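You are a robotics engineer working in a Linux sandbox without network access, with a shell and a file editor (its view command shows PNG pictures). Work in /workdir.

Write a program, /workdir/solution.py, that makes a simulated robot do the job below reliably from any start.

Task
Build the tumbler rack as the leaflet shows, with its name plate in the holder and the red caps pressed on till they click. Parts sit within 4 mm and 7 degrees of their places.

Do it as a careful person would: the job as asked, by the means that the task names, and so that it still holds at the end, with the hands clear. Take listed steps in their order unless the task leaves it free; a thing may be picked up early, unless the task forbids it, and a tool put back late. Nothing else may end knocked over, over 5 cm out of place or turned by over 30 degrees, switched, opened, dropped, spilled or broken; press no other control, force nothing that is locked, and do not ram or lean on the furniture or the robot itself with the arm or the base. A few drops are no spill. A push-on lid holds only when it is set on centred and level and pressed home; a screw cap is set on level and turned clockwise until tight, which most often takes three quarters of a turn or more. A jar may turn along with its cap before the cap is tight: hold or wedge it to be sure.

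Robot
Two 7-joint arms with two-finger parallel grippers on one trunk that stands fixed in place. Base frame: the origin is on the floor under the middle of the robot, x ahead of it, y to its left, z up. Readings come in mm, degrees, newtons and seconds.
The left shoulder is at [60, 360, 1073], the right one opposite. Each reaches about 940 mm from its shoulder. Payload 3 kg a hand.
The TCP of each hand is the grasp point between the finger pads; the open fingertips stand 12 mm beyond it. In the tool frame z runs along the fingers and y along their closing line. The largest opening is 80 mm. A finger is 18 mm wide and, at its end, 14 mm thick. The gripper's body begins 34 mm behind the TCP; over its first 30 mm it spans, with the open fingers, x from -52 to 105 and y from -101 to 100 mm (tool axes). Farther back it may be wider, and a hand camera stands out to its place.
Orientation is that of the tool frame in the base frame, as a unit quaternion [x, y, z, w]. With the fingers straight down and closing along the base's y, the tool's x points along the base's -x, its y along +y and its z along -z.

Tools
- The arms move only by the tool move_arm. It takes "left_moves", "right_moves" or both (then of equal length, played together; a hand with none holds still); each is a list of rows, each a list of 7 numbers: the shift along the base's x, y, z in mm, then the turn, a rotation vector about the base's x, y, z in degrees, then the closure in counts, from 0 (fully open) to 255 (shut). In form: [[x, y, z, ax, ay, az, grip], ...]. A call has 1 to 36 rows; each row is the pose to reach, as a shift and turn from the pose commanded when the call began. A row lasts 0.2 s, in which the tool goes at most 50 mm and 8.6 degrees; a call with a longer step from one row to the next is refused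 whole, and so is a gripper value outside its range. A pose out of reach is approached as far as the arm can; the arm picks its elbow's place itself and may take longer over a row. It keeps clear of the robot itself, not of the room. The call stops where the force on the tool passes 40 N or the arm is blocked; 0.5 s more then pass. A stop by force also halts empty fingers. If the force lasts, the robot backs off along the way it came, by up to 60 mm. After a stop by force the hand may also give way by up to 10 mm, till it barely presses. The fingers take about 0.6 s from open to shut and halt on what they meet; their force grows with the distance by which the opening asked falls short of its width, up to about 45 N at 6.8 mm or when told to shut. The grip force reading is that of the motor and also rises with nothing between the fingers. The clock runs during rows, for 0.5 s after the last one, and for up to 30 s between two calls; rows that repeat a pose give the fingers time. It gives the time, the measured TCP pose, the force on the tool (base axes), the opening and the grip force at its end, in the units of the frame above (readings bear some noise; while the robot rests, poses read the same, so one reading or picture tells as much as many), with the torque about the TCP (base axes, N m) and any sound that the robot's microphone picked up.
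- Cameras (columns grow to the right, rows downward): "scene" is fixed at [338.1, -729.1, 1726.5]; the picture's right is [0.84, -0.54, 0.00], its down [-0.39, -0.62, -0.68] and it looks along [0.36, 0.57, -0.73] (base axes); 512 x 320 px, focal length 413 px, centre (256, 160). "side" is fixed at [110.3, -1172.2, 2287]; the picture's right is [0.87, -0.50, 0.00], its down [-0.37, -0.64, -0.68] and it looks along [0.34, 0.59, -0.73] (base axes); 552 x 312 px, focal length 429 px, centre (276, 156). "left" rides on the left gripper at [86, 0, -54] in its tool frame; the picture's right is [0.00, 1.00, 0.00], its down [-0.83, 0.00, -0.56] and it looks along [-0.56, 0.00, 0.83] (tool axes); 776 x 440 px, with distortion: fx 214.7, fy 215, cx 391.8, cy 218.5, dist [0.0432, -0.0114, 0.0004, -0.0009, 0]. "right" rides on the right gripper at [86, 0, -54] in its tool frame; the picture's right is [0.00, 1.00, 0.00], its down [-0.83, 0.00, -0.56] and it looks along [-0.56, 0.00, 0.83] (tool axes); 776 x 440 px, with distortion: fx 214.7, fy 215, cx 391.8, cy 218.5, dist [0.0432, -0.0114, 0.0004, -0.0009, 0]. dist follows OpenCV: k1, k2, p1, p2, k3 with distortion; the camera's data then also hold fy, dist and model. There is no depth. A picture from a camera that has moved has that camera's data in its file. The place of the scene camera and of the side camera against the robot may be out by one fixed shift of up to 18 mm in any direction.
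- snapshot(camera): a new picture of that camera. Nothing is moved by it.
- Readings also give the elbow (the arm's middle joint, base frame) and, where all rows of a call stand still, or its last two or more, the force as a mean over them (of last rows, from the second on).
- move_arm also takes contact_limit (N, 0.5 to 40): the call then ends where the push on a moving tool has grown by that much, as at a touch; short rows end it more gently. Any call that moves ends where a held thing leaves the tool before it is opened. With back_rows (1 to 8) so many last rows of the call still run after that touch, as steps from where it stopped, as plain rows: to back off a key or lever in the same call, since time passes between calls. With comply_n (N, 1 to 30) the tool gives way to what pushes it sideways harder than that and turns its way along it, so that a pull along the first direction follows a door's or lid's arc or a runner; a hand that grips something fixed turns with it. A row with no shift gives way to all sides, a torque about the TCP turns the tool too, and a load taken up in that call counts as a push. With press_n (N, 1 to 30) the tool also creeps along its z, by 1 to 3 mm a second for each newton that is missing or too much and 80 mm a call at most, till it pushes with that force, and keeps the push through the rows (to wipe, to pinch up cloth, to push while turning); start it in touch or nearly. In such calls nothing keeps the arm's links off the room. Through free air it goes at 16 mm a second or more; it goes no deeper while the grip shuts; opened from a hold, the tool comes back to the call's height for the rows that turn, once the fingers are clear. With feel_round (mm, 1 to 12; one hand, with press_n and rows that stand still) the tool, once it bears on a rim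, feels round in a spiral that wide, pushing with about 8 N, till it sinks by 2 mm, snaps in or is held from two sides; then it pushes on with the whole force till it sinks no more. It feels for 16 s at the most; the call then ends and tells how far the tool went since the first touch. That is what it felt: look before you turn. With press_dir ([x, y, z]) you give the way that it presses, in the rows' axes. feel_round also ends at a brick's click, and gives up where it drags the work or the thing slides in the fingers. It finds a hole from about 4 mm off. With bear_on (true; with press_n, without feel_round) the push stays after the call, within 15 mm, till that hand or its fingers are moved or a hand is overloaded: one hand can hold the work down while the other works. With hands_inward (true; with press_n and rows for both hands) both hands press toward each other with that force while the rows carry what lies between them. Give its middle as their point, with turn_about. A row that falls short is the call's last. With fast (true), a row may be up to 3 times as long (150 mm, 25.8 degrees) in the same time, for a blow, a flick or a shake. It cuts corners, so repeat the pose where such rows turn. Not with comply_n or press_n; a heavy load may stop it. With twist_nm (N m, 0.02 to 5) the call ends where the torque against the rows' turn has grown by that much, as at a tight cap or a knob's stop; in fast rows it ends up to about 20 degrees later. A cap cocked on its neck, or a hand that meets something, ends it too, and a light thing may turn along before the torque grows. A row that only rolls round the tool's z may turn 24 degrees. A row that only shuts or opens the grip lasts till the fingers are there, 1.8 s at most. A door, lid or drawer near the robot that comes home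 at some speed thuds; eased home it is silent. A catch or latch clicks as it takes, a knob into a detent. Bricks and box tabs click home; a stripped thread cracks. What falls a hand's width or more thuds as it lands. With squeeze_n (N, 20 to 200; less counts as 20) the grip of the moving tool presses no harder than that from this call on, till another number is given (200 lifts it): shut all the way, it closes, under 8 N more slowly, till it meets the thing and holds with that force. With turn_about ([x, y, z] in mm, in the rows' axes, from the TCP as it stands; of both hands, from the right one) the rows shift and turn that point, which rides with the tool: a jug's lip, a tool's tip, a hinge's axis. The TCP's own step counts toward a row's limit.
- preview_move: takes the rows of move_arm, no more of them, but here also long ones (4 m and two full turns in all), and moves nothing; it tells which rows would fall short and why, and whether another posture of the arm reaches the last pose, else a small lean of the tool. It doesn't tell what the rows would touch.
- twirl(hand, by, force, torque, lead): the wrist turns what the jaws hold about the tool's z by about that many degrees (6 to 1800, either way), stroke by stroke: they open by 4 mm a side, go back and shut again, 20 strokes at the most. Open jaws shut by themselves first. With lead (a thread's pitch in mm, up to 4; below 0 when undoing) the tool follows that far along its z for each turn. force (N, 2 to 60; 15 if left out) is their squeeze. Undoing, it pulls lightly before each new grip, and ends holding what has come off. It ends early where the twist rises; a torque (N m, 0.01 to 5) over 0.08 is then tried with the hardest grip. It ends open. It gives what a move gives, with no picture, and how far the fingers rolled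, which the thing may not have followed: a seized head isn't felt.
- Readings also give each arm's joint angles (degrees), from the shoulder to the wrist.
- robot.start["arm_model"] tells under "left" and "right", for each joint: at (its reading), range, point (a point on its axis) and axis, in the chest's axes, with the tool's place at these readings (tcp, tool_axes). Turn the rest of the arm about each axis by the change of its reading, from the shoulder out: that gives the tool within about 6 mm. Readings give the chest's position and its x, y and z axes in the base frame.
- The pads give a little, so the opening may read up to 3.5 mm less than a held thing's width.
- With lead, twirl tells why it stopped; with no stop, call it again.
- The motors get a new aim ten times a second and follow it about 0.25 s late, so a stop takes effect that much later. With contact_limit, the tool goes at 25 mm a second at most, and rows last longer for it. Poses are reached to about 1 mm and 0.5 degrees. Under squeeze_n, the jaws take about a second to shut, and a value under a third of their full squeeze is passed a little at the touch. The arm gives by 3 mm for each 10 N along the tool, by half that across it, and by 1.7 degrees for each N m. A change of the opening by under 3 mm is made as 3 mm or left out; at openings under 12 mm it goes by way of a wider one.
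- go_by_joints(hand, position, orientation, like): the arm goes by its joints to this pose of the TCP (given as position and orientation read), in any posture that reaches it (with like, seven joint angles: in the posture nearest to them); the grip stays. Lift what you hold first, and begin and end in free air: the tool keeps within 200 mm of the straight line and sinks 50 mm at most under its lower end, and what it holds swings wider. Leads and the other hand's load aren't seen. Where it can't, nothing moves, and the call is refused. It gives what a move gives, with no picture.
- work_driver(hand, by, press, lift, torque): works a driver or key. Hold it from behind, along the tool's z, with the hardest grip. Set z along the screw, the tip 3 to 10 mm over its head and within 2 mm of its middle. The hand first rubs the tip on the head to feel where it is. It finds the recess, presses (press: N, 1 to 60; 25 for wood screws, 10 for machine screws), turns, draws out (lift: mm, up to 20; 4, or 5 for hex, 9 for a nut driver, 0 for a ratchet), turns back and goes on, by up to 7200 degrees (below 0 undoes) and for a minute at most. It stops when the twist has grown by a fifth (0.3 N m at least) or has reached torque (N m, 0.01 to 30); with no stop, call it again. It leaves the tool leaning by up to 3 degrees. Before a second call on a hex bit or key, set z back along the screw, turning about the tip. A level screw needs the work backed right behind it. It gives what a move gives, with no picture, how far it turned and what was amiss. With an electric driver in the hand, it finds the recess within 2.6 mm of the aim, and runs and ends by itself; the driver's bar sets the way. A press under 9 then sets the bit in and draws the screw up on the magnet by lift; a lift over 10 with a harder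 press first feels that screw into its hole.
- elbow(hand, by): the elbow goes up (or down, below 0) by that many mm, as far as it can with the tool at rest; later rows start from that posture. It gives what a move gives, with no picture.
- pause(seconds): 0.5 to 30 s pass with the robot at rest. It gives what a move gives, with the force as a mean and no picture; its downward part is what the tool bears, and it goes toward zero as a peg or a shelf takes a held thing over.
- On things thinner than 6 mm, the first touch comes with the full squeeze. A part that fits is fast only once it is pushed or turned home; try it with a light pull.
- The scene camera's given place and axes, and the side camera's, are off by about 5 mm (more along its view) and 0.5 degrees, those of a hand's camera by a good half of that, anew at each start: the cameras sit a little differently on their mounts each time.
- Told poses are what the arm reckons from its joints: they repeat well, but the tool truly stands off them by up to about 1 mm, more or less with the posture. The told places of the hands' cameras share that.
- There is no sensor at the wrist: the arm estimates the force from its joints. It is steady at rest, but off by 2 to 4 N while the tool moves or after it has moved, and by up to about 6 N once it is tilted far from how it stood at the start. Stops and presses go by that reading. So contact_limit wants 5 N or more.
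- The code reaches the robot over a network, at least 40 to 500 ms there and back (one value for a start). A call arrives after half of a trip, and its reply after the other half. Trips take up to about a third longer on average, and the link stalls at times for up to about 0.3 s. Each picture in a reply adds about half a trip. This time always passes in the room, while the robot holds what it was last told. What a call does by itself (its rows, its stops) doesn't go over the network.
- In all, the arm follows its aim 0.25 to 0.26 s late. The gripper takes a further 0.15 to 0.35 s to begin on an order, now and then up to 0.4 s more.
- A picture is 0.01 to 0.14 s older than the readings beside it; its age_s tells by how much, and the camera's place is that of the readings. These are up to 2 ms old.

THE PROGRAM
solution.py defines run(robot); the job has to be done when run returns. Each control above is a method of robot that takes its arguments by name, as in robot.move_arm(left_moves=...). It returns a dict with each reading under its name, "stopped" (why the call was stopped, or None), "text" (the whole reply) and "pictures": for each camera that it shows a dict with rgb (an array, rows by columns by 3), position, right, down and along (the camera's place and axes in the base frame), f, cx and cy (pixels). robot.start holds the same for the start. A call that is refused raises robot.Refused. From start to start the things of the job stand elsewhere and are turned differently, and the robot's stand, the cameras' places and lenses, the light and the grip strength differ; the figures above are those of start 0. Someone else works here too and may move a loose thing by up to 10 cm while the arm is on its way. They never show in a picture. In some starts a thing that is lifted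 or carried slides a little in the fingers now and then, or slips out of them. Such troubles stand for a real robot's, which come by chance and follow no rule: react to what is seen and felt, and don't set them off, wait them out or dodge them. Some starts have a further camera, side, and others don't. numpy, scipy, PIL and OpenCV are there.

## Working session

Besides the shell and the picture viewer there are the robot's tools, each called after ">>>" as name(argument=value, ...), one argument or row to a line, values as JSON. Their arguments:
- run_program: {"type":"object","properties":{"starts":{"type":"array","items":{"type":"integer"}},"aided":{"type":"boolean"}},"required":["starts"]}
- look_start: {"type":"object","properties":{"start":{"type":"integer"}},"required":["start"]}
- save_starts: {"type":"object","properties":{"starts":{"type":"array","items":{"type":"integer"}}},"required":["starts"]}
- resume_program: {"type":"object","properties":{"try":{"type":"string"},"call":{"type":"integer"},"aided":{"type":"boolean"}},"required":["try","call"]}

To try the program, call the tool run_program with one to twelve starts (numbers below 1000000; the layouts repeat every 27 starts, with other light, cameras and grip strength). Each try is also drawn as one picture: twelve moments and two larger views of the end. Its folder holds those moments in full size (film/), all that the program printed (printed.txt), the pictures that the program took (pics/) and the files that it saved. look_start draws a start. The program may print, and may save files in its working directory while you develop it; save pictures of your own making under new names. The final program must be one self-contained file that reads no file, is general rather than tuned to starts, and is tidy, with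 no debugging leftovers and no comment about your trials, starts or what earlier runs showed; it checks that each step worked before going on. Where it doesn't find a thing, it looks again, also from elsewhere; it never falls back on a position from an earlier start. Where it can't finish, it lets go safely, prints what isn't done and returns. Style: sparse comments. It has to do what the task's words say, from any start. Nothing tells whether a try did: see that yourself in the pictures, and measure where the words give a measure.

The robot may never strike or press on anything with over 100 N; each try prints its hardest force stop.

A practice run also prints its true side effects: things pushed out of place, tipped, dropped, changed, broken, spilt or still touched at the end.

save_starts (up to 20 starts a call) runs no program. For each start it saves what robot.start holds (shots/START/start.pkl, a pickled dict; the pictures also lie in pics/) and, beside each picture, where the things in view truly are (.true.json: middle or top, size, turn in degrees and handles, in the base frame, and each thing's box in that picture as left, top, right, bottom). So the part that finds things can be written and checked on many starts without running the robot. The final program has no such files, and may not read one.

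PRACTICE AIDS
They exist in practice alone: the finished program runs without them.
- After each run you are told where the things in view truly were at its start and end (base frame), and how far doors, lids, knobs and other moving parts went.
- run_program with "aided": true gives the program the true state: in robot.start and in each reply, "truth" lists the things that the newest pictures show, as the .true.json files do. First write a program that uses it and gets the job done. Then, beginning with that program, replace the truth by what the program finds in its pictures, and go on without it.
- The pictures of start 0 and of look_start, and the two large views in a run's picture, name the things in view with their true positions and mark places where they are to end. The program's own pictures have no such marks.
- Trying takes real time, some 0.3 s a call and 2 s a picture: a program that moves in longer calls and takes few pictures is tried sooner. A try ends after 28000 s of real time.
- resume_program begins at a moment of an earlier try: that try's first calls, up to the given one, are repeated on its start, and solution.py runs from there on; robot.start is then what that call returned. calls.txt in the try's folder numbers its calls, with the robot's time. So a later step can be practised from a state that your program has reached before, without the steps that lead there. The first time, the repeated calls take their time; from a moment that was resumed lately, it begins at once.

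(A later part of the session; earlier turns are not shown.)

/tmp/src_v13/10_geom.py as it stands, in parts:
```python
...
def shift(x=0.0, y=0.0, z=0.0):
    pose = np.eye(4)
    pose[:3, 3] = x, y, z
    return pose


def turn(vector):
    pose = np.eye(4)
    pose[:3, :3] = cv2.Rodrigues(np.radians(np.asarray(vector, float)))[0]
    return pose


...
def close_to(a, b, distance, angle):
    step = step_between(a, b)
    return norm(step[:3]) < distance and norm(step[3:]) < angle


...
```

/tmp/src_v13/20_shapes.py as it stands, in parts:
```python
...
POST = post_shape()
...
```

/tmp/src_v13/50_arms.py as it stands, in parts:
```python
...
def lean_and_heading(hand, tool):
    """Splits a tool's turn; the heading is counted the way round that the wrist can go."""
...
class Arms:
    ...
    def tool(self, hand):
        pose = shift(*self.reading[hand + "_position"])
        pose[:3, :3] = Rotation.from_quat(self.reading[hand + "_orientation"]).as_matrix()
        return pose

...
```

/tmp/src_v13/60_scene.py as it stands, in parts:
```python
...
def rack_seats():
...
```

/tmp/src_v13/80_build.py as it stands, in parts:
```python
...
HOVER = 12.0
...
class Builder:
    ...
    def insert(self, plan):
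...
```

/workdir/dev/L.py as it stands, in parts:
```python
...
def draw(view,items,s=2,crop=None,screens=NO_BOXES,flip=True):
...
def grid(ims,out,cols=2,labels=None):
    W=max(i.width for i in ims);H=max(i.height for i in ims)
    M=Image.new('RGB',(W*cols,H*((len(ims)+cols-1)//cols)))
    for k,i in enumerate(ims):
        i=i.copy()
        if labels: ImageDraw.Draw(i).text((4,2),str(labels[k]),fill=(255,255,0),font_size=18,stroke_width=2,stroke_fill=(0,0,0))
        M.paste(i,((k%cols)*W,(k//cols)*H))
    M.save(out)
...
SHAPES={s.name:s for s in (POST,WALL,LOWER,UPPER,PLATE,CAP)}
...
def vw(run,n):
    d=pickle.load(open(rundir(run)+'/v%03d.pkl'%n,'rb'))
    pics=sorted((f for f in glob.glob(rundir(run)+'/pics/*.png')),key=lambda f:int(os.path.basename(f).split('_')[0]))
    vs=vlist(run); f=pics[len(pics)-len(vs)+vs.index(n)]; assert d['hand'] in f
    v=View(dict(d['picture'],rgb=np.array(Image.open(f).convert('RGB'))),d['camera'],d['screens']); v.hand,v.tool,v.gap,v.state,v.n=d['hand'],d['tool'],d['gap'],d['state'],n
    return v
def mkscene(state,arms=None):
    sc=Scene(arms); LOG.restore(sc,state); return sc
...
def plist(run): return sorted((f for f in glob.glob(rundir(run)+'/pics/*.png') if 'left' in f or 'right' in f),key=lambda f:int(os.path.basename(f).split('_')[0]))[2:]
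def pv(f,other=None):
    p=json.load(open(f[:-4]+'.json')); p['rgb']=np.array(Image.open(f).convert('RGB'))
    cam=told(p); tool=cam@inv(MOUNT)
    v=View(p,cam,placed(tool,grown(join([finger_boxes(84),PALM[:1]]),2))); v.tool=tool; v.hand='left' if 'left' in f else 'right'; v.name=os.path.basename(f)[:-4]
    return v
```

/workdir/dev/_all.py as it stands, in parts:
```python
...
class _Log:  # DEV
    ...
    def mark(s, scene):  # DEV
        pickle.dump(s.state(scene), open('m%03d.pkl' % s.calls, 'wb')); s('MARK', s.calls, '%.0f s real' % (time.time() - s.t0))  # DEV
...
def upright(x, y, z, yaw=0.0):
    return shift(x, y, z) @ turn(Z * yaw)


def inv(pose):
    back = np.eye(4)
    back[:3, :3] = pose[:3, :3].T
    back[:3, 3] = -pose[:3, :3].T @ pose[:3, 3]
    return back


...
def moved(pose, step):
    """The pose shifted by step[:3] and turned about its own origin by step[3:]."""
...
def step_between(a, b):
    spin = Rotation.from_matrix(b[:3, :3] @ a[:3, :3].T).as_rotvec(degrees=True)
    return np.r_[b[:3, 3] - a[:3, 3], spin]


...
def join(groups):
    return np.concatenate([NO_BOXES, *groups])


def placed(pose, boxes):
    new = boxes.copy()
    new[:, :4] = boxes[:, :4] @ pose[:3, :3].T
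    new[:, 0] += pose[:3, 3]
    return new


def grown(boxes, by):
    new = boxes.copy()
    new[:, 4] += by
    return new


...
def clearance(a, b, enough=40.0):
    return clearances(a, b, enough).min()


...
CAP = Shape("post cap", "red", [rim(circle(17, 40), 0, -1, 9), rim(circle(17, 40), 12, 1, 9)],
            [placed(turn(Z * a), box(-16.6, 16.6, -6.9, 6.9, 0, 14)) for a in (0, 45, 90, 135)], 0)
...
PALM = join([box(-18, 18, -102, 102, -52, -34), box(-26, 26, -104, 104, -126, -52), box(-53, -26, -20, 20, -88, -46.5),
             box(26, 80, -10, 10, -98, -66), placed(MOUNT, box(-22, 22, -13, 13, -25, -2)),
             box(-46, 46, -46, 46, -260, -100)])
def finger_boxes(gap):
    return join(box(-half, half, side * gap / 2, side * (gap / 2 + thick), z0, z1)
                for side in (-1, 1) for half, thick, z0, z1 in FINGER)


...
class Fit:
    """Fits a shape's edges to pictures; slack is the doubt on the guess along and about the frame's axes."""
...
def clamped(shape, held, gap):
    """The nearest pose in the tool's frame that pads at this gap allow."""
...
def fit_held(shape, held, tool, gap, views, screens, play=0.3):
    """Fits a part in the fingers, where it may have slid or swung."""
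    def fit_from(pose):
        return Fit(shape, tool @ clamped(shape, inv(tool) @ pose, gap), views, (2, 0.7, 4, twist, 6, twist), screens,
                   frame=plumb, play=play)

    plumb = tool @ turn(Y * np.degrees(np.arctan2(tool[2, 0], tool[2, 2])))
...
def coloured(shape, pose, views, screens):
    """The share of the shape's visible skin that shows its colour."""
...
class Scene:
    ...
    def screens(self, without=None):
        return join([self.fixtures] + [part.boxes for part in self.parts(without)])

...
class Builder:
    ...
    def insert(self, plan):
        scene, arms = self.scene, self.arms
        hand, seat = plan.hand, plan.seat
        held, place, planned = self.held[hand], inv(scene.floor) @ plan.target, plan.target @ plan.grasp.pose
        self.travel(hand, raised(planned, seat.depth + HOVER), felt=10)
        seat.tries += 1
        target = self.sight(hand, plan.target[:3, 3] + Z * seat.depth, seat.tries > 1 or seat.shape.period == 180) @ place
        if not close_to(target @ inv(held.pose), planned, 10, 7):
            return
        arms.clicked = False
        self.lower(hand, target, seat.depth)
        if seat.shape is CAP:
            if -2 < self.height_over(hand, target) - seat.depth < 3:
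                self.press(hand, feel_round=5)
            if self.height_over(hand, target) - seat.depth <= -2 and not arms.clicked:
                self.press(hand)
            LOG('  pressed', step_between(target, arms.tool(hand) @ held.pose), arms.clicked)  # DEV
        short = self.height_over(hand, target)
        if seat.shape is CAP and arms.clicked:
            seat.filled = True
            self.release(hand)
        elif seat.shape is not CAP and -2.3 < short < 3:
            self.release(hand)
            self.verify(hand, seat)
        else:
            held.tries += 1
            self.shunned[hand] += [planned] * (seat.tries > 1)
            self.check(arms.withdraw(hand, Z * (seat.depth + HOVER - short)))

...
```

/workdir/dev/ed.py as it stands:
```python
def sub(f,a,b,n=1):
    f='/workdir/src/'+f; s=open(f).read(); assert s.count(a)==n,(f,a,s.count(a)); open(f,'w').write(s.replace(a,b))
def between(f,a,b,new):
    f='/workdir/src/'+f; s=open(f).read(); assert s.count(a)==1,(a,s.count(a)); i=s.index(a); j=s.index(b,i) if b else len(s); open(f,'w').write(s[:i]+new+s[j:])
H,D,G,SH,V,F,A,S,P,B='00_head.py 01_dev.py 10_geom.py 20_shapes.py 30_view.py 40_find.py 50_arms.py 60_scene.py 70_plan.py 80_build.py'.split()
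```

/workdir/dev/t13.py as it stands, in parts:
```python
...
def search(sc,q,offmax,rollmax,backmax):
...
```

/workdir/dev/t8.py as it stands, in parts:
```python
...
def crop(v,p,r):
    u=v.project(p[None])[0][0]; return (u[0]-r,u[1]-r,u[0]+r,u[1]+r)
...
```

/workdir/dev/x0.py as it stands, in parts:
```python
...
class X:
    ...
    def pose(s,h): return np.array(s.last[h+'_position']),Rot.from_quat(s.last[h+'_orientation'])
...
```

View /workdir/runs/041_start3164/film.png

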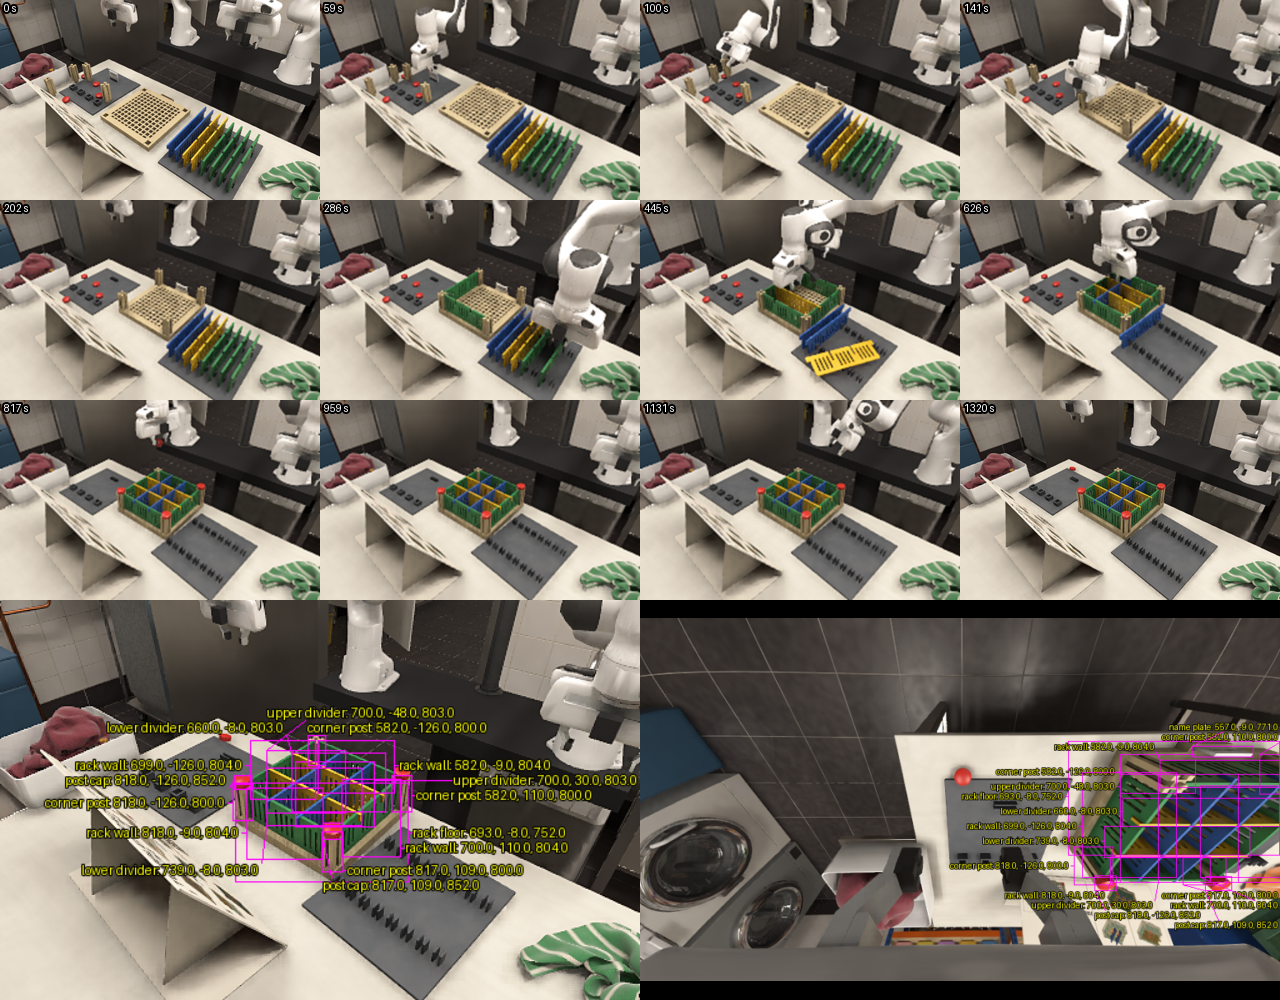

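```bash
cd /workdir && ls runs/041_start3164 && ls runs/041_start3164/pics | wc -l && tail -n 110 runs/041_start3164/calls.txt | cut -c1-200
```

```text
calls.txt
film
film.png
pics
printed.txt
solution.py
342
679 1096.1 s move_arm
680 1096.3 s snapshot
681 1096.5 s snapshot
682 1105.8 s move_arm
683 1106.0 s preview_move
684 1109.2 s move_arm
685 1110.3 s move_arm
686 1110.6 s preview_move
687 1113.9 s move_arm
688 1114.1 s snapshot
689 1114.3 s snapshot
690 1124.5 s move_arm
691 1124.7 s preview_move
692 1126.4 s move_arm
693 1127.5 s move_arm
694 1127.7 s preview_move
695 1131.0 s move_arm
696 1131.2 s snapshot
697 1131.5 s snapshot
698 1142.2 s move_arm
699 1142.4 s preview_move
700 1145.1 s move_arm
701 1146.2 s move_arm
702 1146.5 s preview_move
703 1149.8 s move_arm
704 1150.0 s snapshot
705 1150.3 s snapshot
706 1159.3 s move_arm
707 1159.5 s preview_move
708 1161.0 s move_arm
709 1162.1 s move_arm
710 1162.4 s preview_move
711 1165.7 s move_arm
712 1165.9 s snapshot
713 1166.2 s snapshot
714 1174.7 s move_arm
715 1174.9 s preview_move
716 1176.4 s move_arm
717 1177.5 s move_arm
718 1177.7 s preview_move
719 1181.0 s move_arm
720 1181.2 s snapshot
721 1181.5 s snapshot
722 1186.6 s move_arm
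723 1186.7 s preview_move
724 1190.0 s move_arm
725 1191.0 s move_arm
726 1191.2 s preview_move
727 1194.6 s move_arm
728 1194.8 s snapshot
729 1195.0 s snapshot
730 1200.1 s move_arm
731 1200.3 s preview_move
732 1202.1 s move_arm
733 1203.1 s move_arm
734 1203.4 s preview_move
735 1206.7 s move_arm
736 1206.9 s snapshot
737 1207.2 s snapshot
738 1212.4 s move_arm
739 1212.5 s preview_move
740 1214.5 s move_arm
741 1215.6 s move_arm
742 1216.0 s preview_move
743 1219.3 s move_arm
744 1219.5 s snapshot
745 1219.8 s snapshot
746 1224.9 s move_arm
747 1225.0 s preview_move
748 1227.0 s move_arm
749 1228.1 s move_arm
750 1228.3 s preview_move
751 1231.7 s move_arm
752 1231.9 s snapshot
753 1232.1 s snapshot
754 1241.1 s move_arm
755 1241.3 s preview_move
756 1243.2 s move_arm
757 1244.3 s move_arm
758 1244.5 s preview_move
759 1247.9 s move_arm
760 1248.0 s snapshot
761 1248.3 s snapshot
762 1253.0 s move_arm
763 1253.1 s preview_move
764 1254.9 s move_arm
765 1256.0 s move_arm
766 1256.2 s preview_move
767 1259.5 s move_arm
768 1259.7 s snapshot
769 1260.0 s snapshot
770 1265.9 s move_arm
771 1266.0 s preview_move
772 1268.4 s move_arm
773 1269.5 s move_arm
774 1269.7 s preview_move
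775 1272.8 s move_arm
776 1273.0 s snapshot
777 1273.2 s snapshot
778 1277.8 s preview_move
779 1278.9 s move_arm
780 1280.3 s move_arm
781 1282.6 s move_arm
782 1283.6 s move_arm
783 1288.4 s move_arm
784 1309.9 s move_arm
785 1311.0 s move_arm
786 1312.5 s move_arm
787 1316.0 s move_arm
788 1319.5 s move_arm
```

```bash
cd /workdir && awk '$2>770 && $2<905' runs/041_start3164/calls.txt | awk '{printf "%s:%s:%s  ", $1,$2,substr($4,1,4)} END{print ""}'; ls runs/041_start3164/pics | tail -130 | grep png | tr '\n' ' '; cd dev; cat > t78.py <<'E'
from L import *
fs=plist('041_start3164')
for f in fs[-75:]:
    v=pv(f); print(v.name, v.tool[:3,3].round(), lean_and_heading(v.hand,v.tool).round())
E
python3 t78.py
```

```text
480:770.2:snap  481:774.9:move  482:775.0:prev  483:777.5:move  484:778.5:move  485:778.7:prev  486:782.4:move  487:782.6:snap  488:782.8:snap  489:787.6:move  490:787.8:prev  491:790.0:move  492:791.0:move  493:791.3:prev  494:795.1:move  495:795.2:snap  496:795.5:snap  497:800.4:move  498:800.5:prev  499:802.7:move  500:803.8:move  501:804.0:prev  502:808.1:move  503:808.2:snap  504:808.5:snap  505:813.4:move  506:813.6:prev  507:815.6:move  508:816.6:move  509:816.8:prev  510:820.8:move  511:821.0:snap  512:821.2:snap  513:826.3:move  514:830.4:go_b  515:830.6:prev  516:832.7:move  517:833.8:move  518:834.0:prev  519:837.4:move  520:837.6:snap  521:837.8:snap  522:842.2:move  523:842.3:prev  524:844.3:move  525:845.4:move  526:845.5:prev  527:849.0:move  528:849.1:snap  529:849.4:snap  530:854.1:move  531:854.3:prev  532:856.7:move  533:857.7:move  534:857.9:prev  535:861.4:move  536:861.6:snap  537:861.8:snap  538:866.5:move  539:866.6:prev  540:868.8:move  541:869.9:move  542:870.0:prev  543:873.5:move  544:873.6:snap  545:873.9:snap  546:878.5:move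  547:878.7:prev  548:880.4:move  549:881.5:move  550:881.7:prev  551:885.2:move  552:885.3:snap  553:885.6:snap  554:890.2:move  555:890.4:prev  556:892.3:move  557:893.4:move  558:893.6:prev  559:897.0:move  560:897.1:snap  561:897.4:snap  562:901.8:move  563:902.0:prev  564:903.7:move  565:904.8:move  
570_right.png 577_left.png 578_right.png 586_left.png 587_right.png 594_left.png 595_right.png 602_left.png 603_right.png 610_left.png 611_right.png 619_left.png 620_right.png 627_left.png 628_right.png 635_left.png 636_right.png 643_left.png 644_right.png 651_left.png 652_right.png 660_left.png 661_right.png 668_left.png 669_right.png 676_left.png 677_right.png 684_left.png 685_right.png 693_left.png 694_right.png 701_left.png 702_right.png 709_left.png 710_right.png 717_left.png 718_right.png 726_left.png 727_right.png 734_left.png 735_right.png 742_left.png 743_right.png 751_left.png 752_right.png 759_left.png 760_right.png 767_left.png 768_right.png 775_left.png 776_right.png 784_left.png 785_right.png 792_left.png 793_right.png 800_left.png 801_right.png 808_left.png 809_right.png 816_left.png 817_right.png 825_left.png 826_right.png 833_left.png 834_right.png 527_right [ 581. -132.  904.] [ 45. -12.   0.  75.]
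535_left [417. -33. 923.] [-15. -26.   0. -30.]
536_right [ 585. -120.  931.] [30. -8.  0. 75.]
543_left [416. -32. 923.] [-15. -26.   0. -30.]
544_right [ 585. -116.  950.] [17. -4.  0. 75.]
551_left [416. -33. 924.] [-15. -26.   0. -30.]
552_right [ 586. -116.  970.] [ 5. -1.  0. 75.]
560_left [416. -32. 923.] [-15. -26.   0. -30.]
561_right [ 585. -116.  992.] [ 5. -1.  0. 75.]
569_left [417. -33. 922.] [-15. -26.   0. -30.]
570_right [596. -78. 997.] [-14.   3.   0.  75.]
577_left [416. -33. 922.] [-15. -26.   0. -30.]
578_right [ 595.  -80. 1021.] [-14.   4.   0.  75.]
586_left [416. -31. 923.] [-15. -26.   0. -30.]
587_right [ 581. -130. 1053.] [ 3.  0. -0. 75.]
594_left [416. -33. 923.] [-15. -26.   0. -30.]
595_right [ 566. -188. 1061.] [19. -5.  0. 75.]
602_left [416. -32. 924.] [-15. -26.   0. -30.]
603_right [ 565. -192. 1081.] [19. -5.  0. 75.]
610_left [418. -33. 923.] [-15. -26.   0. -30.]
611_right [ 565. -194. 1088.] [31. -8.  0. 75.]
619_left [416. -32. 923.] [-15. -26.   0. -30.]
620_right [ 565. -194. 1110.] [30. -8.  0. 75.]
627_left [418. -32. 923.] [-15. -26.   0. -30.]
628_right [ 564. -199. 1130.] [30. -8.  0. 75.]
635_left [416. -34. 923.] [-15. -26.   0. -30.]
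636_right [ 563. -203. 1150.] [29. -7.  0. 76.]
643_left [419. -33. 922.] [-15. -26.   0. -30.]
644_right [ 562. -208. 1170.] [28. -8.  0. 75.]
651_left [417. -33. 922.] [-15. -26.   0. -30.]
652_right [ 560. -214. 1190.] [28. -7.  0. 76.]
660_left [417. -35. 923.] [-15. -26.   0. -30.]
661_right [ 561. -211. 1202.] [16. -4.  0. 75.]
668_left [416. -32. 923.] [-15. -26.   0. -30.]
669_right [ 561. -210. 1213.] [ 4. -1.  0. 75.]
676_left [417. -32. 923.] [-15. -26.   0. -30.]
677_right [ 561. -208. 1224.] [-8.  2.  0. 75.]
684_left [417. -32. 922.] [-15. -26.   0. -30.]
685_right [ 534. -305. 1213.] [-4.  1.  0. 75.]
693_left [415. -33. 923.] [-15. -26.   0. -30.]
694_right [ 504. -402. 1168.] [13. -4.  0. 74.]
701_left [416. -32. 922.] [-15. -26.   0. -30.]
702_right [ 504. -401. 1176.] [ 1. -0.  0. 74.]
709_left [418. -33. 923.] [-15. -26.   0. -30.]
710_right [ 503. -406. 1197.] [ 1. -0.  0. 74.]
717_left [417. -33. 922.] [-15. -26.   0. -30.]
718_right [ 500. -411. 1218.] [ 1. -0.  0. 74.]
726_left [415. -32. 924.] [-15. -26.   0. -30.]
727_right [ 499. -411. 1233.] [ 1. -1.  0. 73.]
734_left [417. -34. 922.] [-15. -26.   0. -30.]
735_right [ 495. -414. 1255.] [ 1.  0. -0. 73.]
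742_left [417. -35. 922.] [-15. -26.   0. -30.]
743_right [ 533. -289. 1343.] [-16.   4.   0.  73.]
751_left [417. -33. 923.] [-15. -26.   0. -30.]
752_right [ 530. -298. 1363.] [-16.   5.   0.  73.]
759_left [416. -34. 922.] [-15. -26.   0. -30.]
760_right [ 486. -441. 1312.] [-9.  3.  0. 73.]
767_left [416. -32. 923.] [-15. -26.   0. -30.]
768_right [ 486. -437. 1324.] [-21.   6.   0.  73.]
775_left [417. -31. 924.] [-15. -26.   0. -30.]
776_right [ 486. -434. 1341.] [-33.  11.   0.  72.]
784_left [419. -33. 922.] [-15. -26.   0. -30.]
785_right [ 450. -561. 1240.] [-16.   5.   0.  73.]
792_left [416. -32. 924.] [-15. -26.   0. -30.]
793_right [ 450. -568. 1261.] [-16.   5.   0.  74.]
800_left [419. -34. 925.] [-15. -26.   0. -30.]
801_right [ 450. -574. 1287.] [-16.   5.   0.  74.]
808_left [414. -32. 923.] [-15. -26.   0. -30.]
809_right [ 452. -573. 1313.] [-17.   5.   0.  74.]
816_left [418. -35. 921.] [-15. -26.   0. -30.]
817_right [ 446. -572. 1339.] [-17.   5.   0.  73.]
825_left [415. -33. 923.] [-15. -26.   0. -30.]
826_right [ 448. -572. 1361.] [-18.   5.   0.  73.]
833_left [444.   6. 921.] [-21. -21.   0. -45.]
834_right [ 336. -522. 1383.] [-15.  10.   0.  58.]
```

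```bash
cd /workdir/dev; cat > t78.py <<'E'
from L import *
fs=plist('041_start3164')
sel=fs[-86:-70]
ims=[];lab=[]
for f in sel:
    v=pv(f); print(v.name, v.tool[:3,3].round(), lean_and_heading(v.hand,v.tool).round())
    ims.append(Image.fromarray(v.picture['rgb']).rotate(180).crop((188,60,588,400))); lab.append(v.name)
grid(ims[4:],'/workdir/v/a.png',4,lab[4:])
E
python3 t78.py; awk '$2>700 && $2<785' ../runs/041_start3164/calls.txt | awk '{printf "%s:%s:%s  ", $1,$2,substr($4,1,4)} END{print ""}'
```

```text
443_left [700.  29. 923.] [-0. -0.  0. -0.]
449_left [701.  31. 894.] [-0. -1.  0. -0.]
455_right [ 776. -368.  820.] [-22. -34.   0. 147.]
463_right [819. 111. 882.] [ 10. -38.   0. 195.]
474_right [ 825. -281.  818.] [  1. -10.   0.   5.]
483_right [ 820. -126.  880.] [  2. -10.   0.  15.]
493_right [ 763. -488.  810.] [ 0.  0. -0. 91.]
502_right [584. 110. 879.] [ 0. -0.  0. 90.]
512_right [ 938. -375.  820.] [ -3. -34.   0.  -2.]
520_right [ 581. -132.  883.] [ 44. -12.   0.  75.]
526_left [416. -33. 923.] [-15. -26.   0. -30.]
527_right [ 581. -132.  904.] [ 45. -12.   0.  75.]
535_left [417. -33. 923.] [-15. -26.   0. -30.]
536_right [ 585. -120.  931.] [30. -8.  0. 75.]
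543_left [416. -32. 923.] [-15. -26.   0. -30.]
544_right [ 585. -116.  950.] [17. -4.  0. 75.]
432:701.3:move  433:702.6:move  434:702.8:prev  435:706.1:move  436:707.1:move  437:707.3:snap  438:707.8:prev  439:708.9:move  440:710.3:move  441:712.5:move  442:714.9:move  443:716.0:move  444:716.2:prev  445:716.4:prev  446:719.6:move  447:719.8:snap  448:721.2:move  449:722.9:move  450:725.0:move  451:726.3:move  452:726.5:prev  453:733.9:move  454:734.9:move  455:735.1:snap  456:735.6:prev  457:736.7:move  458:738.1:move  459:740.4:move  460:742.6:move  461:743.7:move  462:745.4:prev  463:745.5:prev  464:749.8:move  465:749.9:snap  466:751.4:move  467:752.9:move  468:754.7:move  469:755.9:move  470:756.1:prev  471:761.4:move  472:762.5:move  473:762.7:snap  474:763.2:prev  475:765.0:move  476:766.0:move  477:766.2:prev  478:769.8:move  479:770.0:snap  480:770.2:snap  481:774.9:move  482:775.0:prev  483:777.5:move  484:778.5:move  485:778.7:prev  486:782.4:move  487:782.6:snap  488:782.8:snap  
```

View /workdir/v/a.png

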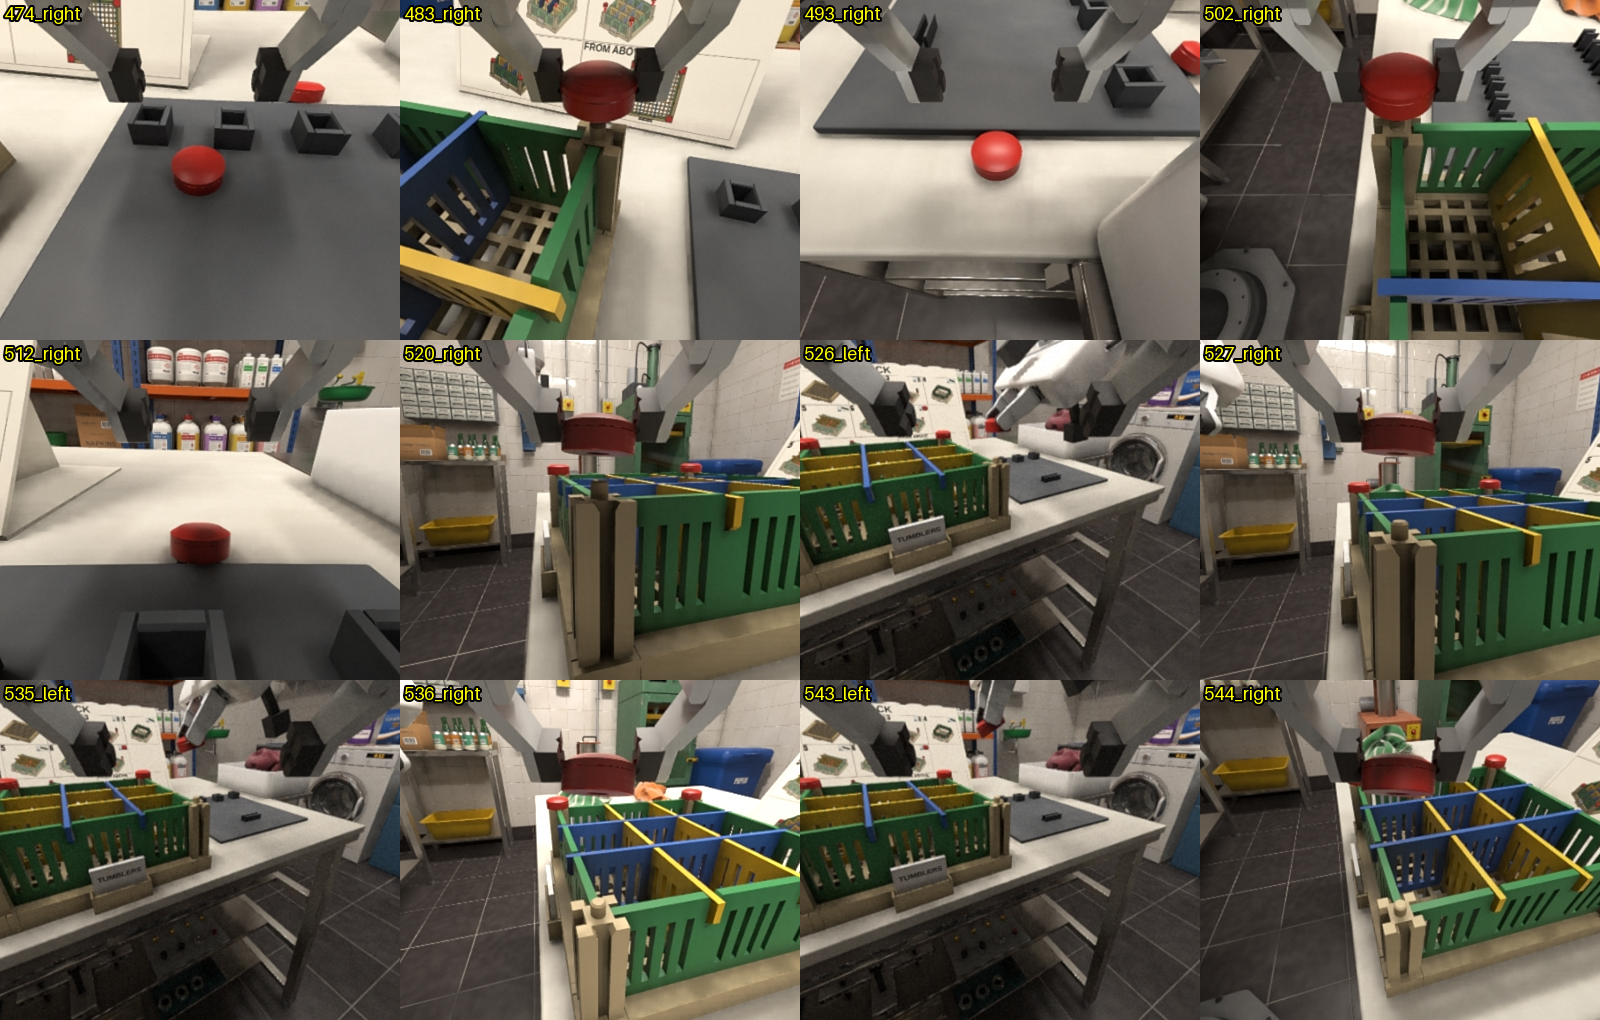

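```bash
cd /workdir/dev; grep -l "fit_held" t*.py | tr '\n' ' '; cat > t79.py <<'E'
from L import *
import _all
fs={os.path.basename(f)[:-4]:f for f in plist('041_start3164')}
sc=mark('040_start2327',357); sc.floor=upright(700,-8.5,740,0); sc.loose=[]
ims=[];lab=[]
for names in (['520_right'],['526_left','527_right'],['535_left','536_right']):
    vs=[pv(fs[n]) for n in names]; v=vs[-1]
    v.screens=placed(v.tool,grown(join([finger_boxes(32.7+4),PALM[:1]]),2))
    if len(names)==1: held=inv(v.tool)@upright(582,-126,844+21); held=clamped(CAP,held,32.7)
    fit=fit_held(CAP,held,v.tool,32.7,vs,sc.screens())
    still=Fit(CAP,v.tool@held,vs,(2,.7,4,.8,6,.8),sc.screens(),frame=v.tool)
    for f in (still,fit):
        print(names,f.score,f.count,coloured(CAP,f.pose,vs,sc.screens()),step_between(v.tool@held,f.pose),clearance(placed(f.pose,CAP.boxes),placed(v.tool,finger_boxes(32.7))))
        ims.append(draw(v,[(CAP,f.pose)],3,(300,160,480,340))); lab.append('%.2f'%f.score)
grid(ims,'/workdir/v/a.png',3,lab)
E
python3 t79.py
```

```text
  still 0.55 slid 0.55
['520_right'] 0.553190660380228 46 0.79093426 [-0.31  0.38 -0.69 -2.04  1.07  0.01] -1.7718843830070252
['520_right'] 0.5485357623423605 46 0.7774251 [-0.5  -0.24 -0.82 -2.03  1.13  0.01] -1.798530748884657
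  still 0.48 slid 0.49
['526_left', '527_right'] 0.4892090484261185 57 0.6751404 [ 0.27  1.49  1.11  3.49 -0.68  0.03] -1.557940943960011
['526_left', '527_right'] 0.4798857342084164 57 0.67664593 [ 0.32  1.57  1.17  3.6  -0.75  0.02] -1.5338601238665728
  still 0.51 slid 0.53
['535_left', '536_right'] 0.5111556754027444 56 0.66345215 [ 0.28  0.81  0.25  1.41 -0.37 -0.01] -1.5375164905480645
['535_left', '536_right'] 0.5127464947501111 56 0.6639201 [ 0.29  0.82  0.23  1.34 -0.35 -0.01] -1.5421615641045037
```

View /workdir/v/a.png

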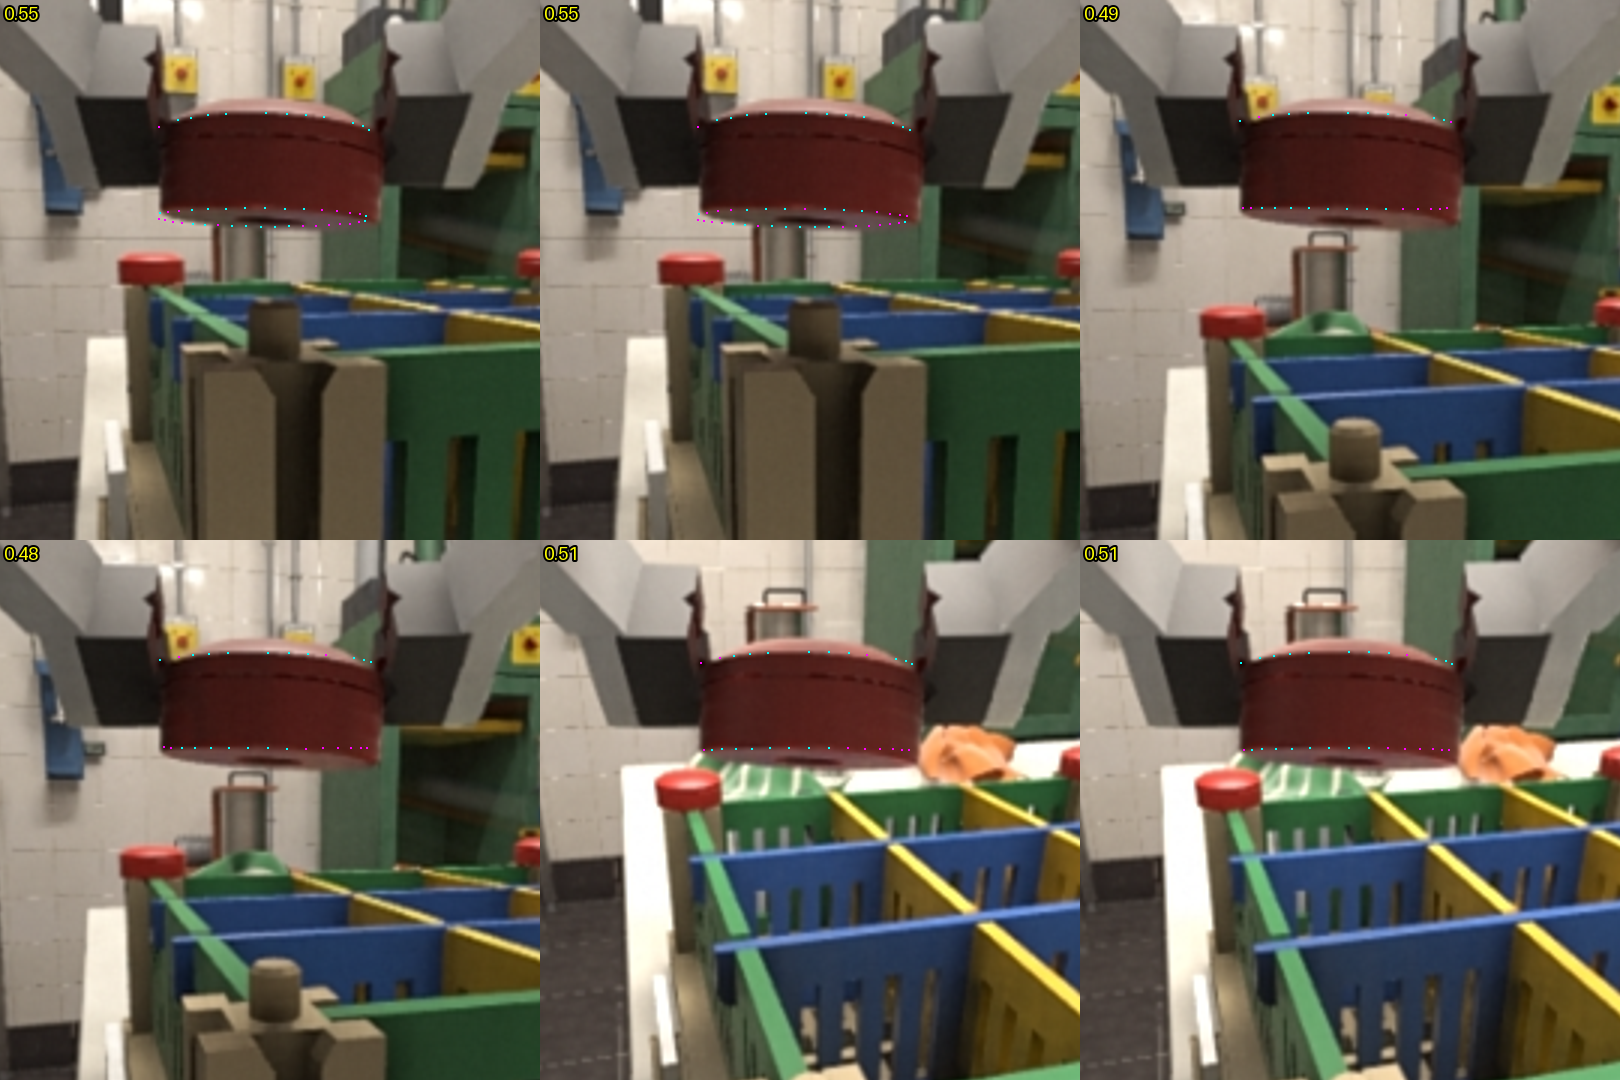

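```bash
cd /workdir/dev; cat > t79.py <<'E'
from L import *
import _all,io,contextlib
fs={os.path.basename(f)[:-4]:f for f in plist('041_start3164')}
sc=mark('040_start2327',357); sc.floor=upright(700,-8.5,740,0); sc.loose=[]
rng=np.random.default_rng(0)
v=pv(fs['520_right']); vs=[v]
v.screens=placed(v.tool,grown(join([finger_boxes(32.7+4),PALM[:1]]),2))
for k in range(14):
    held=inv(v.tool)@moved(upright(582,-126,844+21,rng.uniform(0,9)),rng.normal(0,1,6)*(1,1,1,2,2,0)); held=clamped(CAP,held,32.7)
    with contextlib.redirect_stdout(io.StringIO()): f=fit_held(CAP,held,v.tool,32.7,vs,sc.screens())
    print('%.2f %d col %.2f'%(f.score,f.count,coloured(CAP,f.pose,vs,sc.screens())),f.pose[:3,3],np.degrees(f.pose[:2,2]))
E
python3 t79.py; grep -h "^  held" ../runs/0[34]*/log.txt | wc -l; grep -n "def view" -A12 ../src/01_dev.py | cut -c1-260
```

```text
0.59 47 col 0.82 [ 582.63 -125.79  864.28] [1.29 1.99]
0.53 47 col 0.78 [ 581.97 -127.73  864.07] [1.13 1.46]
0.54 47 col 0.79 [ 582.23 -126.84  864.2 ] [1.16 1.61]
0.64 28 col 0.01 [ 582.96 -124.61  851.11] [2.43 7.54]
0.55 47 col 0.79 [ 582.22 -126.93  864.12] [1.27 1.87]
0.62 27 col 0.00 [ 582.58 -125.5   851.31] [2.26 6.75]
0.58 47 col 0.80 [ 582.43 -126.38  864.24] [1.22 1.75]
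0.64 27 col 0.01 [ 583.14 -124.91  850.9 ] [2.28 7.87]
0.57 46 col 0.79 [ 582.09 -127.16  864.15] [1.19 1.5 ]
0.61 47 col 0.82 [ 582.7  -125.11  864.46] [1.13 1.82]
0.54 28 col 0.78 [ 582.36 -126.99  864.2 ] [0.8 1. ]
0.59 47 col 0.82 [ 582.79 -124.83  864.48] [1.17 1.97]
0.62 29 col 0.02 [ 583.7  -122.75  851.26] [1.84 6.11]
0.64 42 col 0.00 [ 583.58 -124.6   850.34] [ 2.78 10.43]
1306
27:    def view(s, view, scene):  # DEV
28-        s('      view #%d' % s.calls, view.hand)  # DEV
29-        pickle.dump(dict(hand=view.hand, tool=view.tool, camera=view.camera, screens=view.screens, gap=scene.arms.gap(view.hand), picture={k: v for k, v in view.picture.items() if k != 'rgb'}, state=s.state(scene)), open('v%03d.pkl' % s.calls, 'wb'))  # DEV
30-    def mark(s, scene):  # DEV
31-        pickle.dump(s.state(scene), open('m%03d.pkl' % s.calls, 'wb')); s('MARK', s.calls, '%.0f s real' % (time.time() - s.t0))  # DEV
32-    def __call__(s, *a):  # DEV
33-        print(*['%.2f' % x if isinstance(x, (float, np.floating)) else ('%s yaw %.1f tilt %.1f' % (x[:3, 3], yaw_of(x), tilt_of(x)) if getattr(x, 'shape', 0) == (4, 4) else x) for x in a], flush=True, file=s.file)  # DEV
34-LOG = _Log()  # DEV
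```

```bash
cd /workdir/dev; python3 - <<'E'
import sys; sys.path.insert(0,'/workdir/dev')
from ed import *
sub(F,'''        return Fit(shape, tool @ clamped(shape, inv(tool) @ pose, gap), views, (2, 0.7, 4, twist, 6, twist), screens,
                   frame=plumb, play=play)
''','''        fit = Fit(shape, tool @ clamped(shape, inv(tool) @ pose, gap), views, (2, 0.7, 4, twist, 6, twist), screens,
                  frame=plumb, play=play)
        pinched = clearance(placed(inv(tool) @ fit.pose, shape.boxes), finger_boxes(gap)) < 2
        fit.score *= pinched * min(1.0, 0.6 + coloured(shape, fit.pose, views, screens))
        return fit
''')
sub(B,'''        if not close_to(target @ inv(held.pose), planned, 10, 7):
            return
''','''        if not close_to(target @ inv(held.pose), planned, 10, 7):
            held.tries += 0.5
            return
''')
E
python3 t79.py
cat > t80.py <<'E'
from L import *
import re,io,contextlib
def old_fit_held(shape, held, tool, gap, views, screens, play=0.3):
    def fit_from(pose):
        return Fit(shape, tool @ clamped(shape, inv(tool) @ pose, gap), views, (2, 0.7, 4, twist, 6, twist), screens, frame=plumb, play=play)
    plumb = tool @ turn(Y * np.degrees(np.arctan2(tool[2, 0], tool[2, 2])))
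    twist = 4 if shape is POST and gap > 29.5 or abs(held[1, 2]) > 0.7 else 0.8
    return fit_from(tool @ held)
DEP={s.shape.name:s.depth for s in rack_seats()}
res=collections.defaultdict(list)
for d in sorted(glob.glob('/workdir/runs/03[689]*/log.txt')+glob.glob('/workdir/runs/040*/log.txt'))[int(sys.argv[1])::2]:
    run=d.split('/')[3]; L=open(d).read().split('\n'); plan=None; vs=[]
    for l in L:
        if l.startswith(' plan'): plan=l; vs=[]
        if l.startswith('      view #'): vs.append(int(l.split('#')[1].split()[0]))
        if l.startswith('  held') and plan and ' seat ' in plan and vs:
            name=' '.join(plan.split()[1:3]); m=re.search(r'to \[(.*?)\] yaw (\S+)',plan); sh=SHAPES[name]
            try: views=[vw(run,n) for n in vs]
            except Exception as e: plan=None; continue
            v=views[-1]; sc=mkscene(v.state)
            tgt=upright(*np.array(m[1].split(),float)+Z*(DEP[name]+HOVER),float(m[2]))
            step=np.array(re.findall(r'\[(.*?)\]',l)[1].split(),float)
            held=moved(inv(v.tool)@tgt@shift(*sh.middle),step)@shift(*-sh.middle)
            f=old_fit_held(sh,held,v.tool,v.gap,views,sc.screens())
            res[name].append((coloured(sh,f.pose,views,sc.screens()),clearance(placed(inv(v.tool)@f.pose,sh.boxes),finger_boxes(v.gap)),f.score,float(l.split()[1]),run,vs[-1]))
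            plan=None
for n,r in res.items():
    print(n,len(r),'lowest colour',[('%.2f %.1f %.2f %.2f %s %d'%x) for x in sorted(r)[:4]],'\n   worst pinch',[('%.2f %.1f %.2f %.2f %s %d'%x) for x in sorted(r,key=lambda x:-x[1])[:2]])
E
time (python3 t80.py 0 > /tmp/a0 & python3 t80.py 1 > /tmp/a1; wait); cat /tmp/a0 /tmp/a1
```

```text
0.59 47 col 0.82 [ 582.63 -125.79  864.28] [1.29 1.99]
0.53 47 col 0.78 [ 581.97 -127.73  864.07] [1.13 1.46]
0.54 47 col 0.79 [ 582.23 -126.84  864.2 ] [1.16 1.61]
0.53 27 col 0.91 [ 582.99 -125.62  865.02] [ 0.2  -0.21]
0.55 47 col 0.79 [ 582.22 -126.93  864.12] [1.27 1.87]
0.51 27 col 0.96 [ 582.83 -126.28  865.66] [-0.64 -3.13]
0.58 47 col 0.80 [ 582.43 -126.38  864.24] [1.22 1.75]
0.51 46 col 0.79 [ 582.06 -127.45  864.18] [1.04 1.21]
0.57 46 col 0.79 [ 582.09 -127.16  864.15] [1.19 1.5 ]
0.61 47 col 0.82 [ 582.7  -125.11  864.46] [1.13 1.82]
0.54 28 col 0.78 [ 582.36 -126.99  864.2 ] [0.8 1. ]
0.59 47 col 0.82 [ 582.79 -124.83  864.48] [1.17 1.97]
0.66 27 col 0.96 [ 582.73 -124.65  865.27] [ 0.42 -1.2 ]
0.54 46 col 0.80 [ 582.12 -127.34  864.13] [1.08 1.56]
name plate 25 lowest colour ['0.50 -1.0 0.76 0.77 040_start2648 36', '0.50 -1.0 0.73 0.73 039_start1476 36', '0.50 -0.7 0.79 0.81 036_start1022 36', '0.50 -0.7 0.85 0.84 039_start1419 36'] 
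   worst pinch ['0.50 -0.3 0.81 0.81 039_start1216 36', '0.50 -0.3 0.77 0.79 040_start2020 36']
corner post 106 lowest colour ['0.82 -4.7 0.42 0.45 036_start789 86', '0.82 -10.6 0.30 0.32 036_start789 79', '0.85 28.1 0.22 0.52 036_start789 102', '0.86 -0.6 0.76 0.76 038_start1051 63'] 
   worst pinch ['0.85 28.1 0.22 0.52 036_start789 102', '0.92 23.1 0.28 0.80 038_start1031 92']
rack wall 96 lowest colour ['0.76 -0.5 0.69 0.71 036_start789 232', '0.77 -0.3 0.77 0.77 036_start847 149', '0.79 -0.4 0.70 0.71 036_start789 276', '0.80 -0.1 0.75 0.78 036_start847 127'] 
   worst pinch ['0.80 -0.1 0.75 0.78 036_start847 127', '0.89 -0.2 0.78 0.78 036_start847 193']
lower divider 48 lowest colour ['0.85 -0.3 0.81 0.82 036_start847 215', '0.86 -0.5 0.75 0.73 039_start1330 250', '0.87 -0.4 0.77 0.76 036_start789 315', '0.87 -0.3 0.84 0.84 040_start2827 266'] 
   worst pinch ['0.88 -0.1 0.82 0.83 039_start1273 225', '0.91 -0.2 0.76 0.77 039_start1273 265']
upper divider 48 lowest colour ['0.76 -0.4 0.85 0.85 036_start847 259', '0.77 -0.6 0.77 0.78 036_start789 376', '0.78 -0.3 0.83 0.83 036_start847 280', '0.78 -0.6 0.76 0.78 036_start789 397'] 
   worst pinch ['0.94 -0.2 0.80 0.81 039_start1273 288', '0.94 -0.2 0.82 0.81 039_start1273 310']
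post cap 112 lowest colour ['0.75 -1.3 0.59 0.60 038_start1175 362', '0.80 -0.5 0.76 0.76 036_start789 476', '0.80 -1.6 0.67 0.67 038_start1175 339', '0.81 -1.8 0.59 0.59 039_start1419 368'] 
   worst pinch ['1.00 -0.1 0.75 0.75 040_start2186 312', '0.92 -0.2 0.78 0.78 039_start1330 342']
name plate 25 lowest colour ['0.50 -0.9 0.81 0.82 040_start2575 36', '0.50 -0.8 0.78 0.79 036_start876 44', '0.50 -0.7 0.71 0.73 036_start934 36', '0.50 -0.6 0.82 0.85 039_start1447 36'] 
   worst pinch ['0.50 -0.2 0.76 0.77 036_start760 36', '0.50 -0.3 0.74 0.74 038_start1184 44']
corner post 97 lowest colour ['0.82 -1.0 0.84 0.85 040_start2411 109', '0.87 -0.7 0.86 0.86 036_start702 96', '0.87 -0.4 0.81 0.81 040_start2411 55', '0.91 -0.6 0.74 0.76 038_start1063 103'] 
   worst pinch ['0.98 -0.2 0.83 0.83 038_start1184 63', '1.00 -0.2 0.82 0.82 039_start1244 129']
rack wall 92 lowest colour ['0.80 -0.3 0.79 0.80 038_start1184 140', '0.82 -0.1 0.84 0.82 039_start1302 143', '0.84 -0.4 0.80 0.80 040_start2411 133', '0.85 -0.2 0.78 0.80 039_start1447 140'] 
   worst pinch ['0.82 -0.1 0.84 0.82 039_start1302 143', '0.91 -0.2 0.71 0.72 039_start1302 166']
lower divider 49 lowest colour ['0.85 -0.4 0.81 0.82 038_start1126 293', '0.86 -0.6 0.76 0.76 038_start1063 236', '0.87 -0.3 0.78 0.79 039_start1244 244', '0.87 -0.6 0.73 0.73 038_start1063 259'] 
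   worst pinch ['0.92 -0.1 0.80 0.81 040_start2575 232', '0.89 -0.2 0.76 0.76 038_start1126 316']
upper divider 44 lowest colour ['0.90 -0.6 0.84 0.83 038_start1043 304', '0.91 -0.3 0.79 0.78 038_start1184 278', '0.92 -0.6 0.74 0.75 039_start1506 360', '0.93 -0.6 0.78 0.77 038_start1043 326'] 
   worst pinch ['0.95 -0.2 0.82 0.83 040_start2575 300', '0.95 -0.2 0.82 0.82 040_start2575 278']
post cap 100 lowest colour ['0.40 22.1 0.58 0.70 038_start1063 404', '0.47 22.6 0.39 0.84 036_start934 310', '0.67 -0.9 0.64 0.69 038_start1063 411', '0.72 -1.3 0.73 0.72 038_start1043 412'] 
   worst pinch ['0.47 22.6 0.39 0.84 036_start934 310', '0.40 22.1 0.58 0.70 038_start1063 404']
real	1m46.004s
user	2m5.867s
sys	0m4.219s
```

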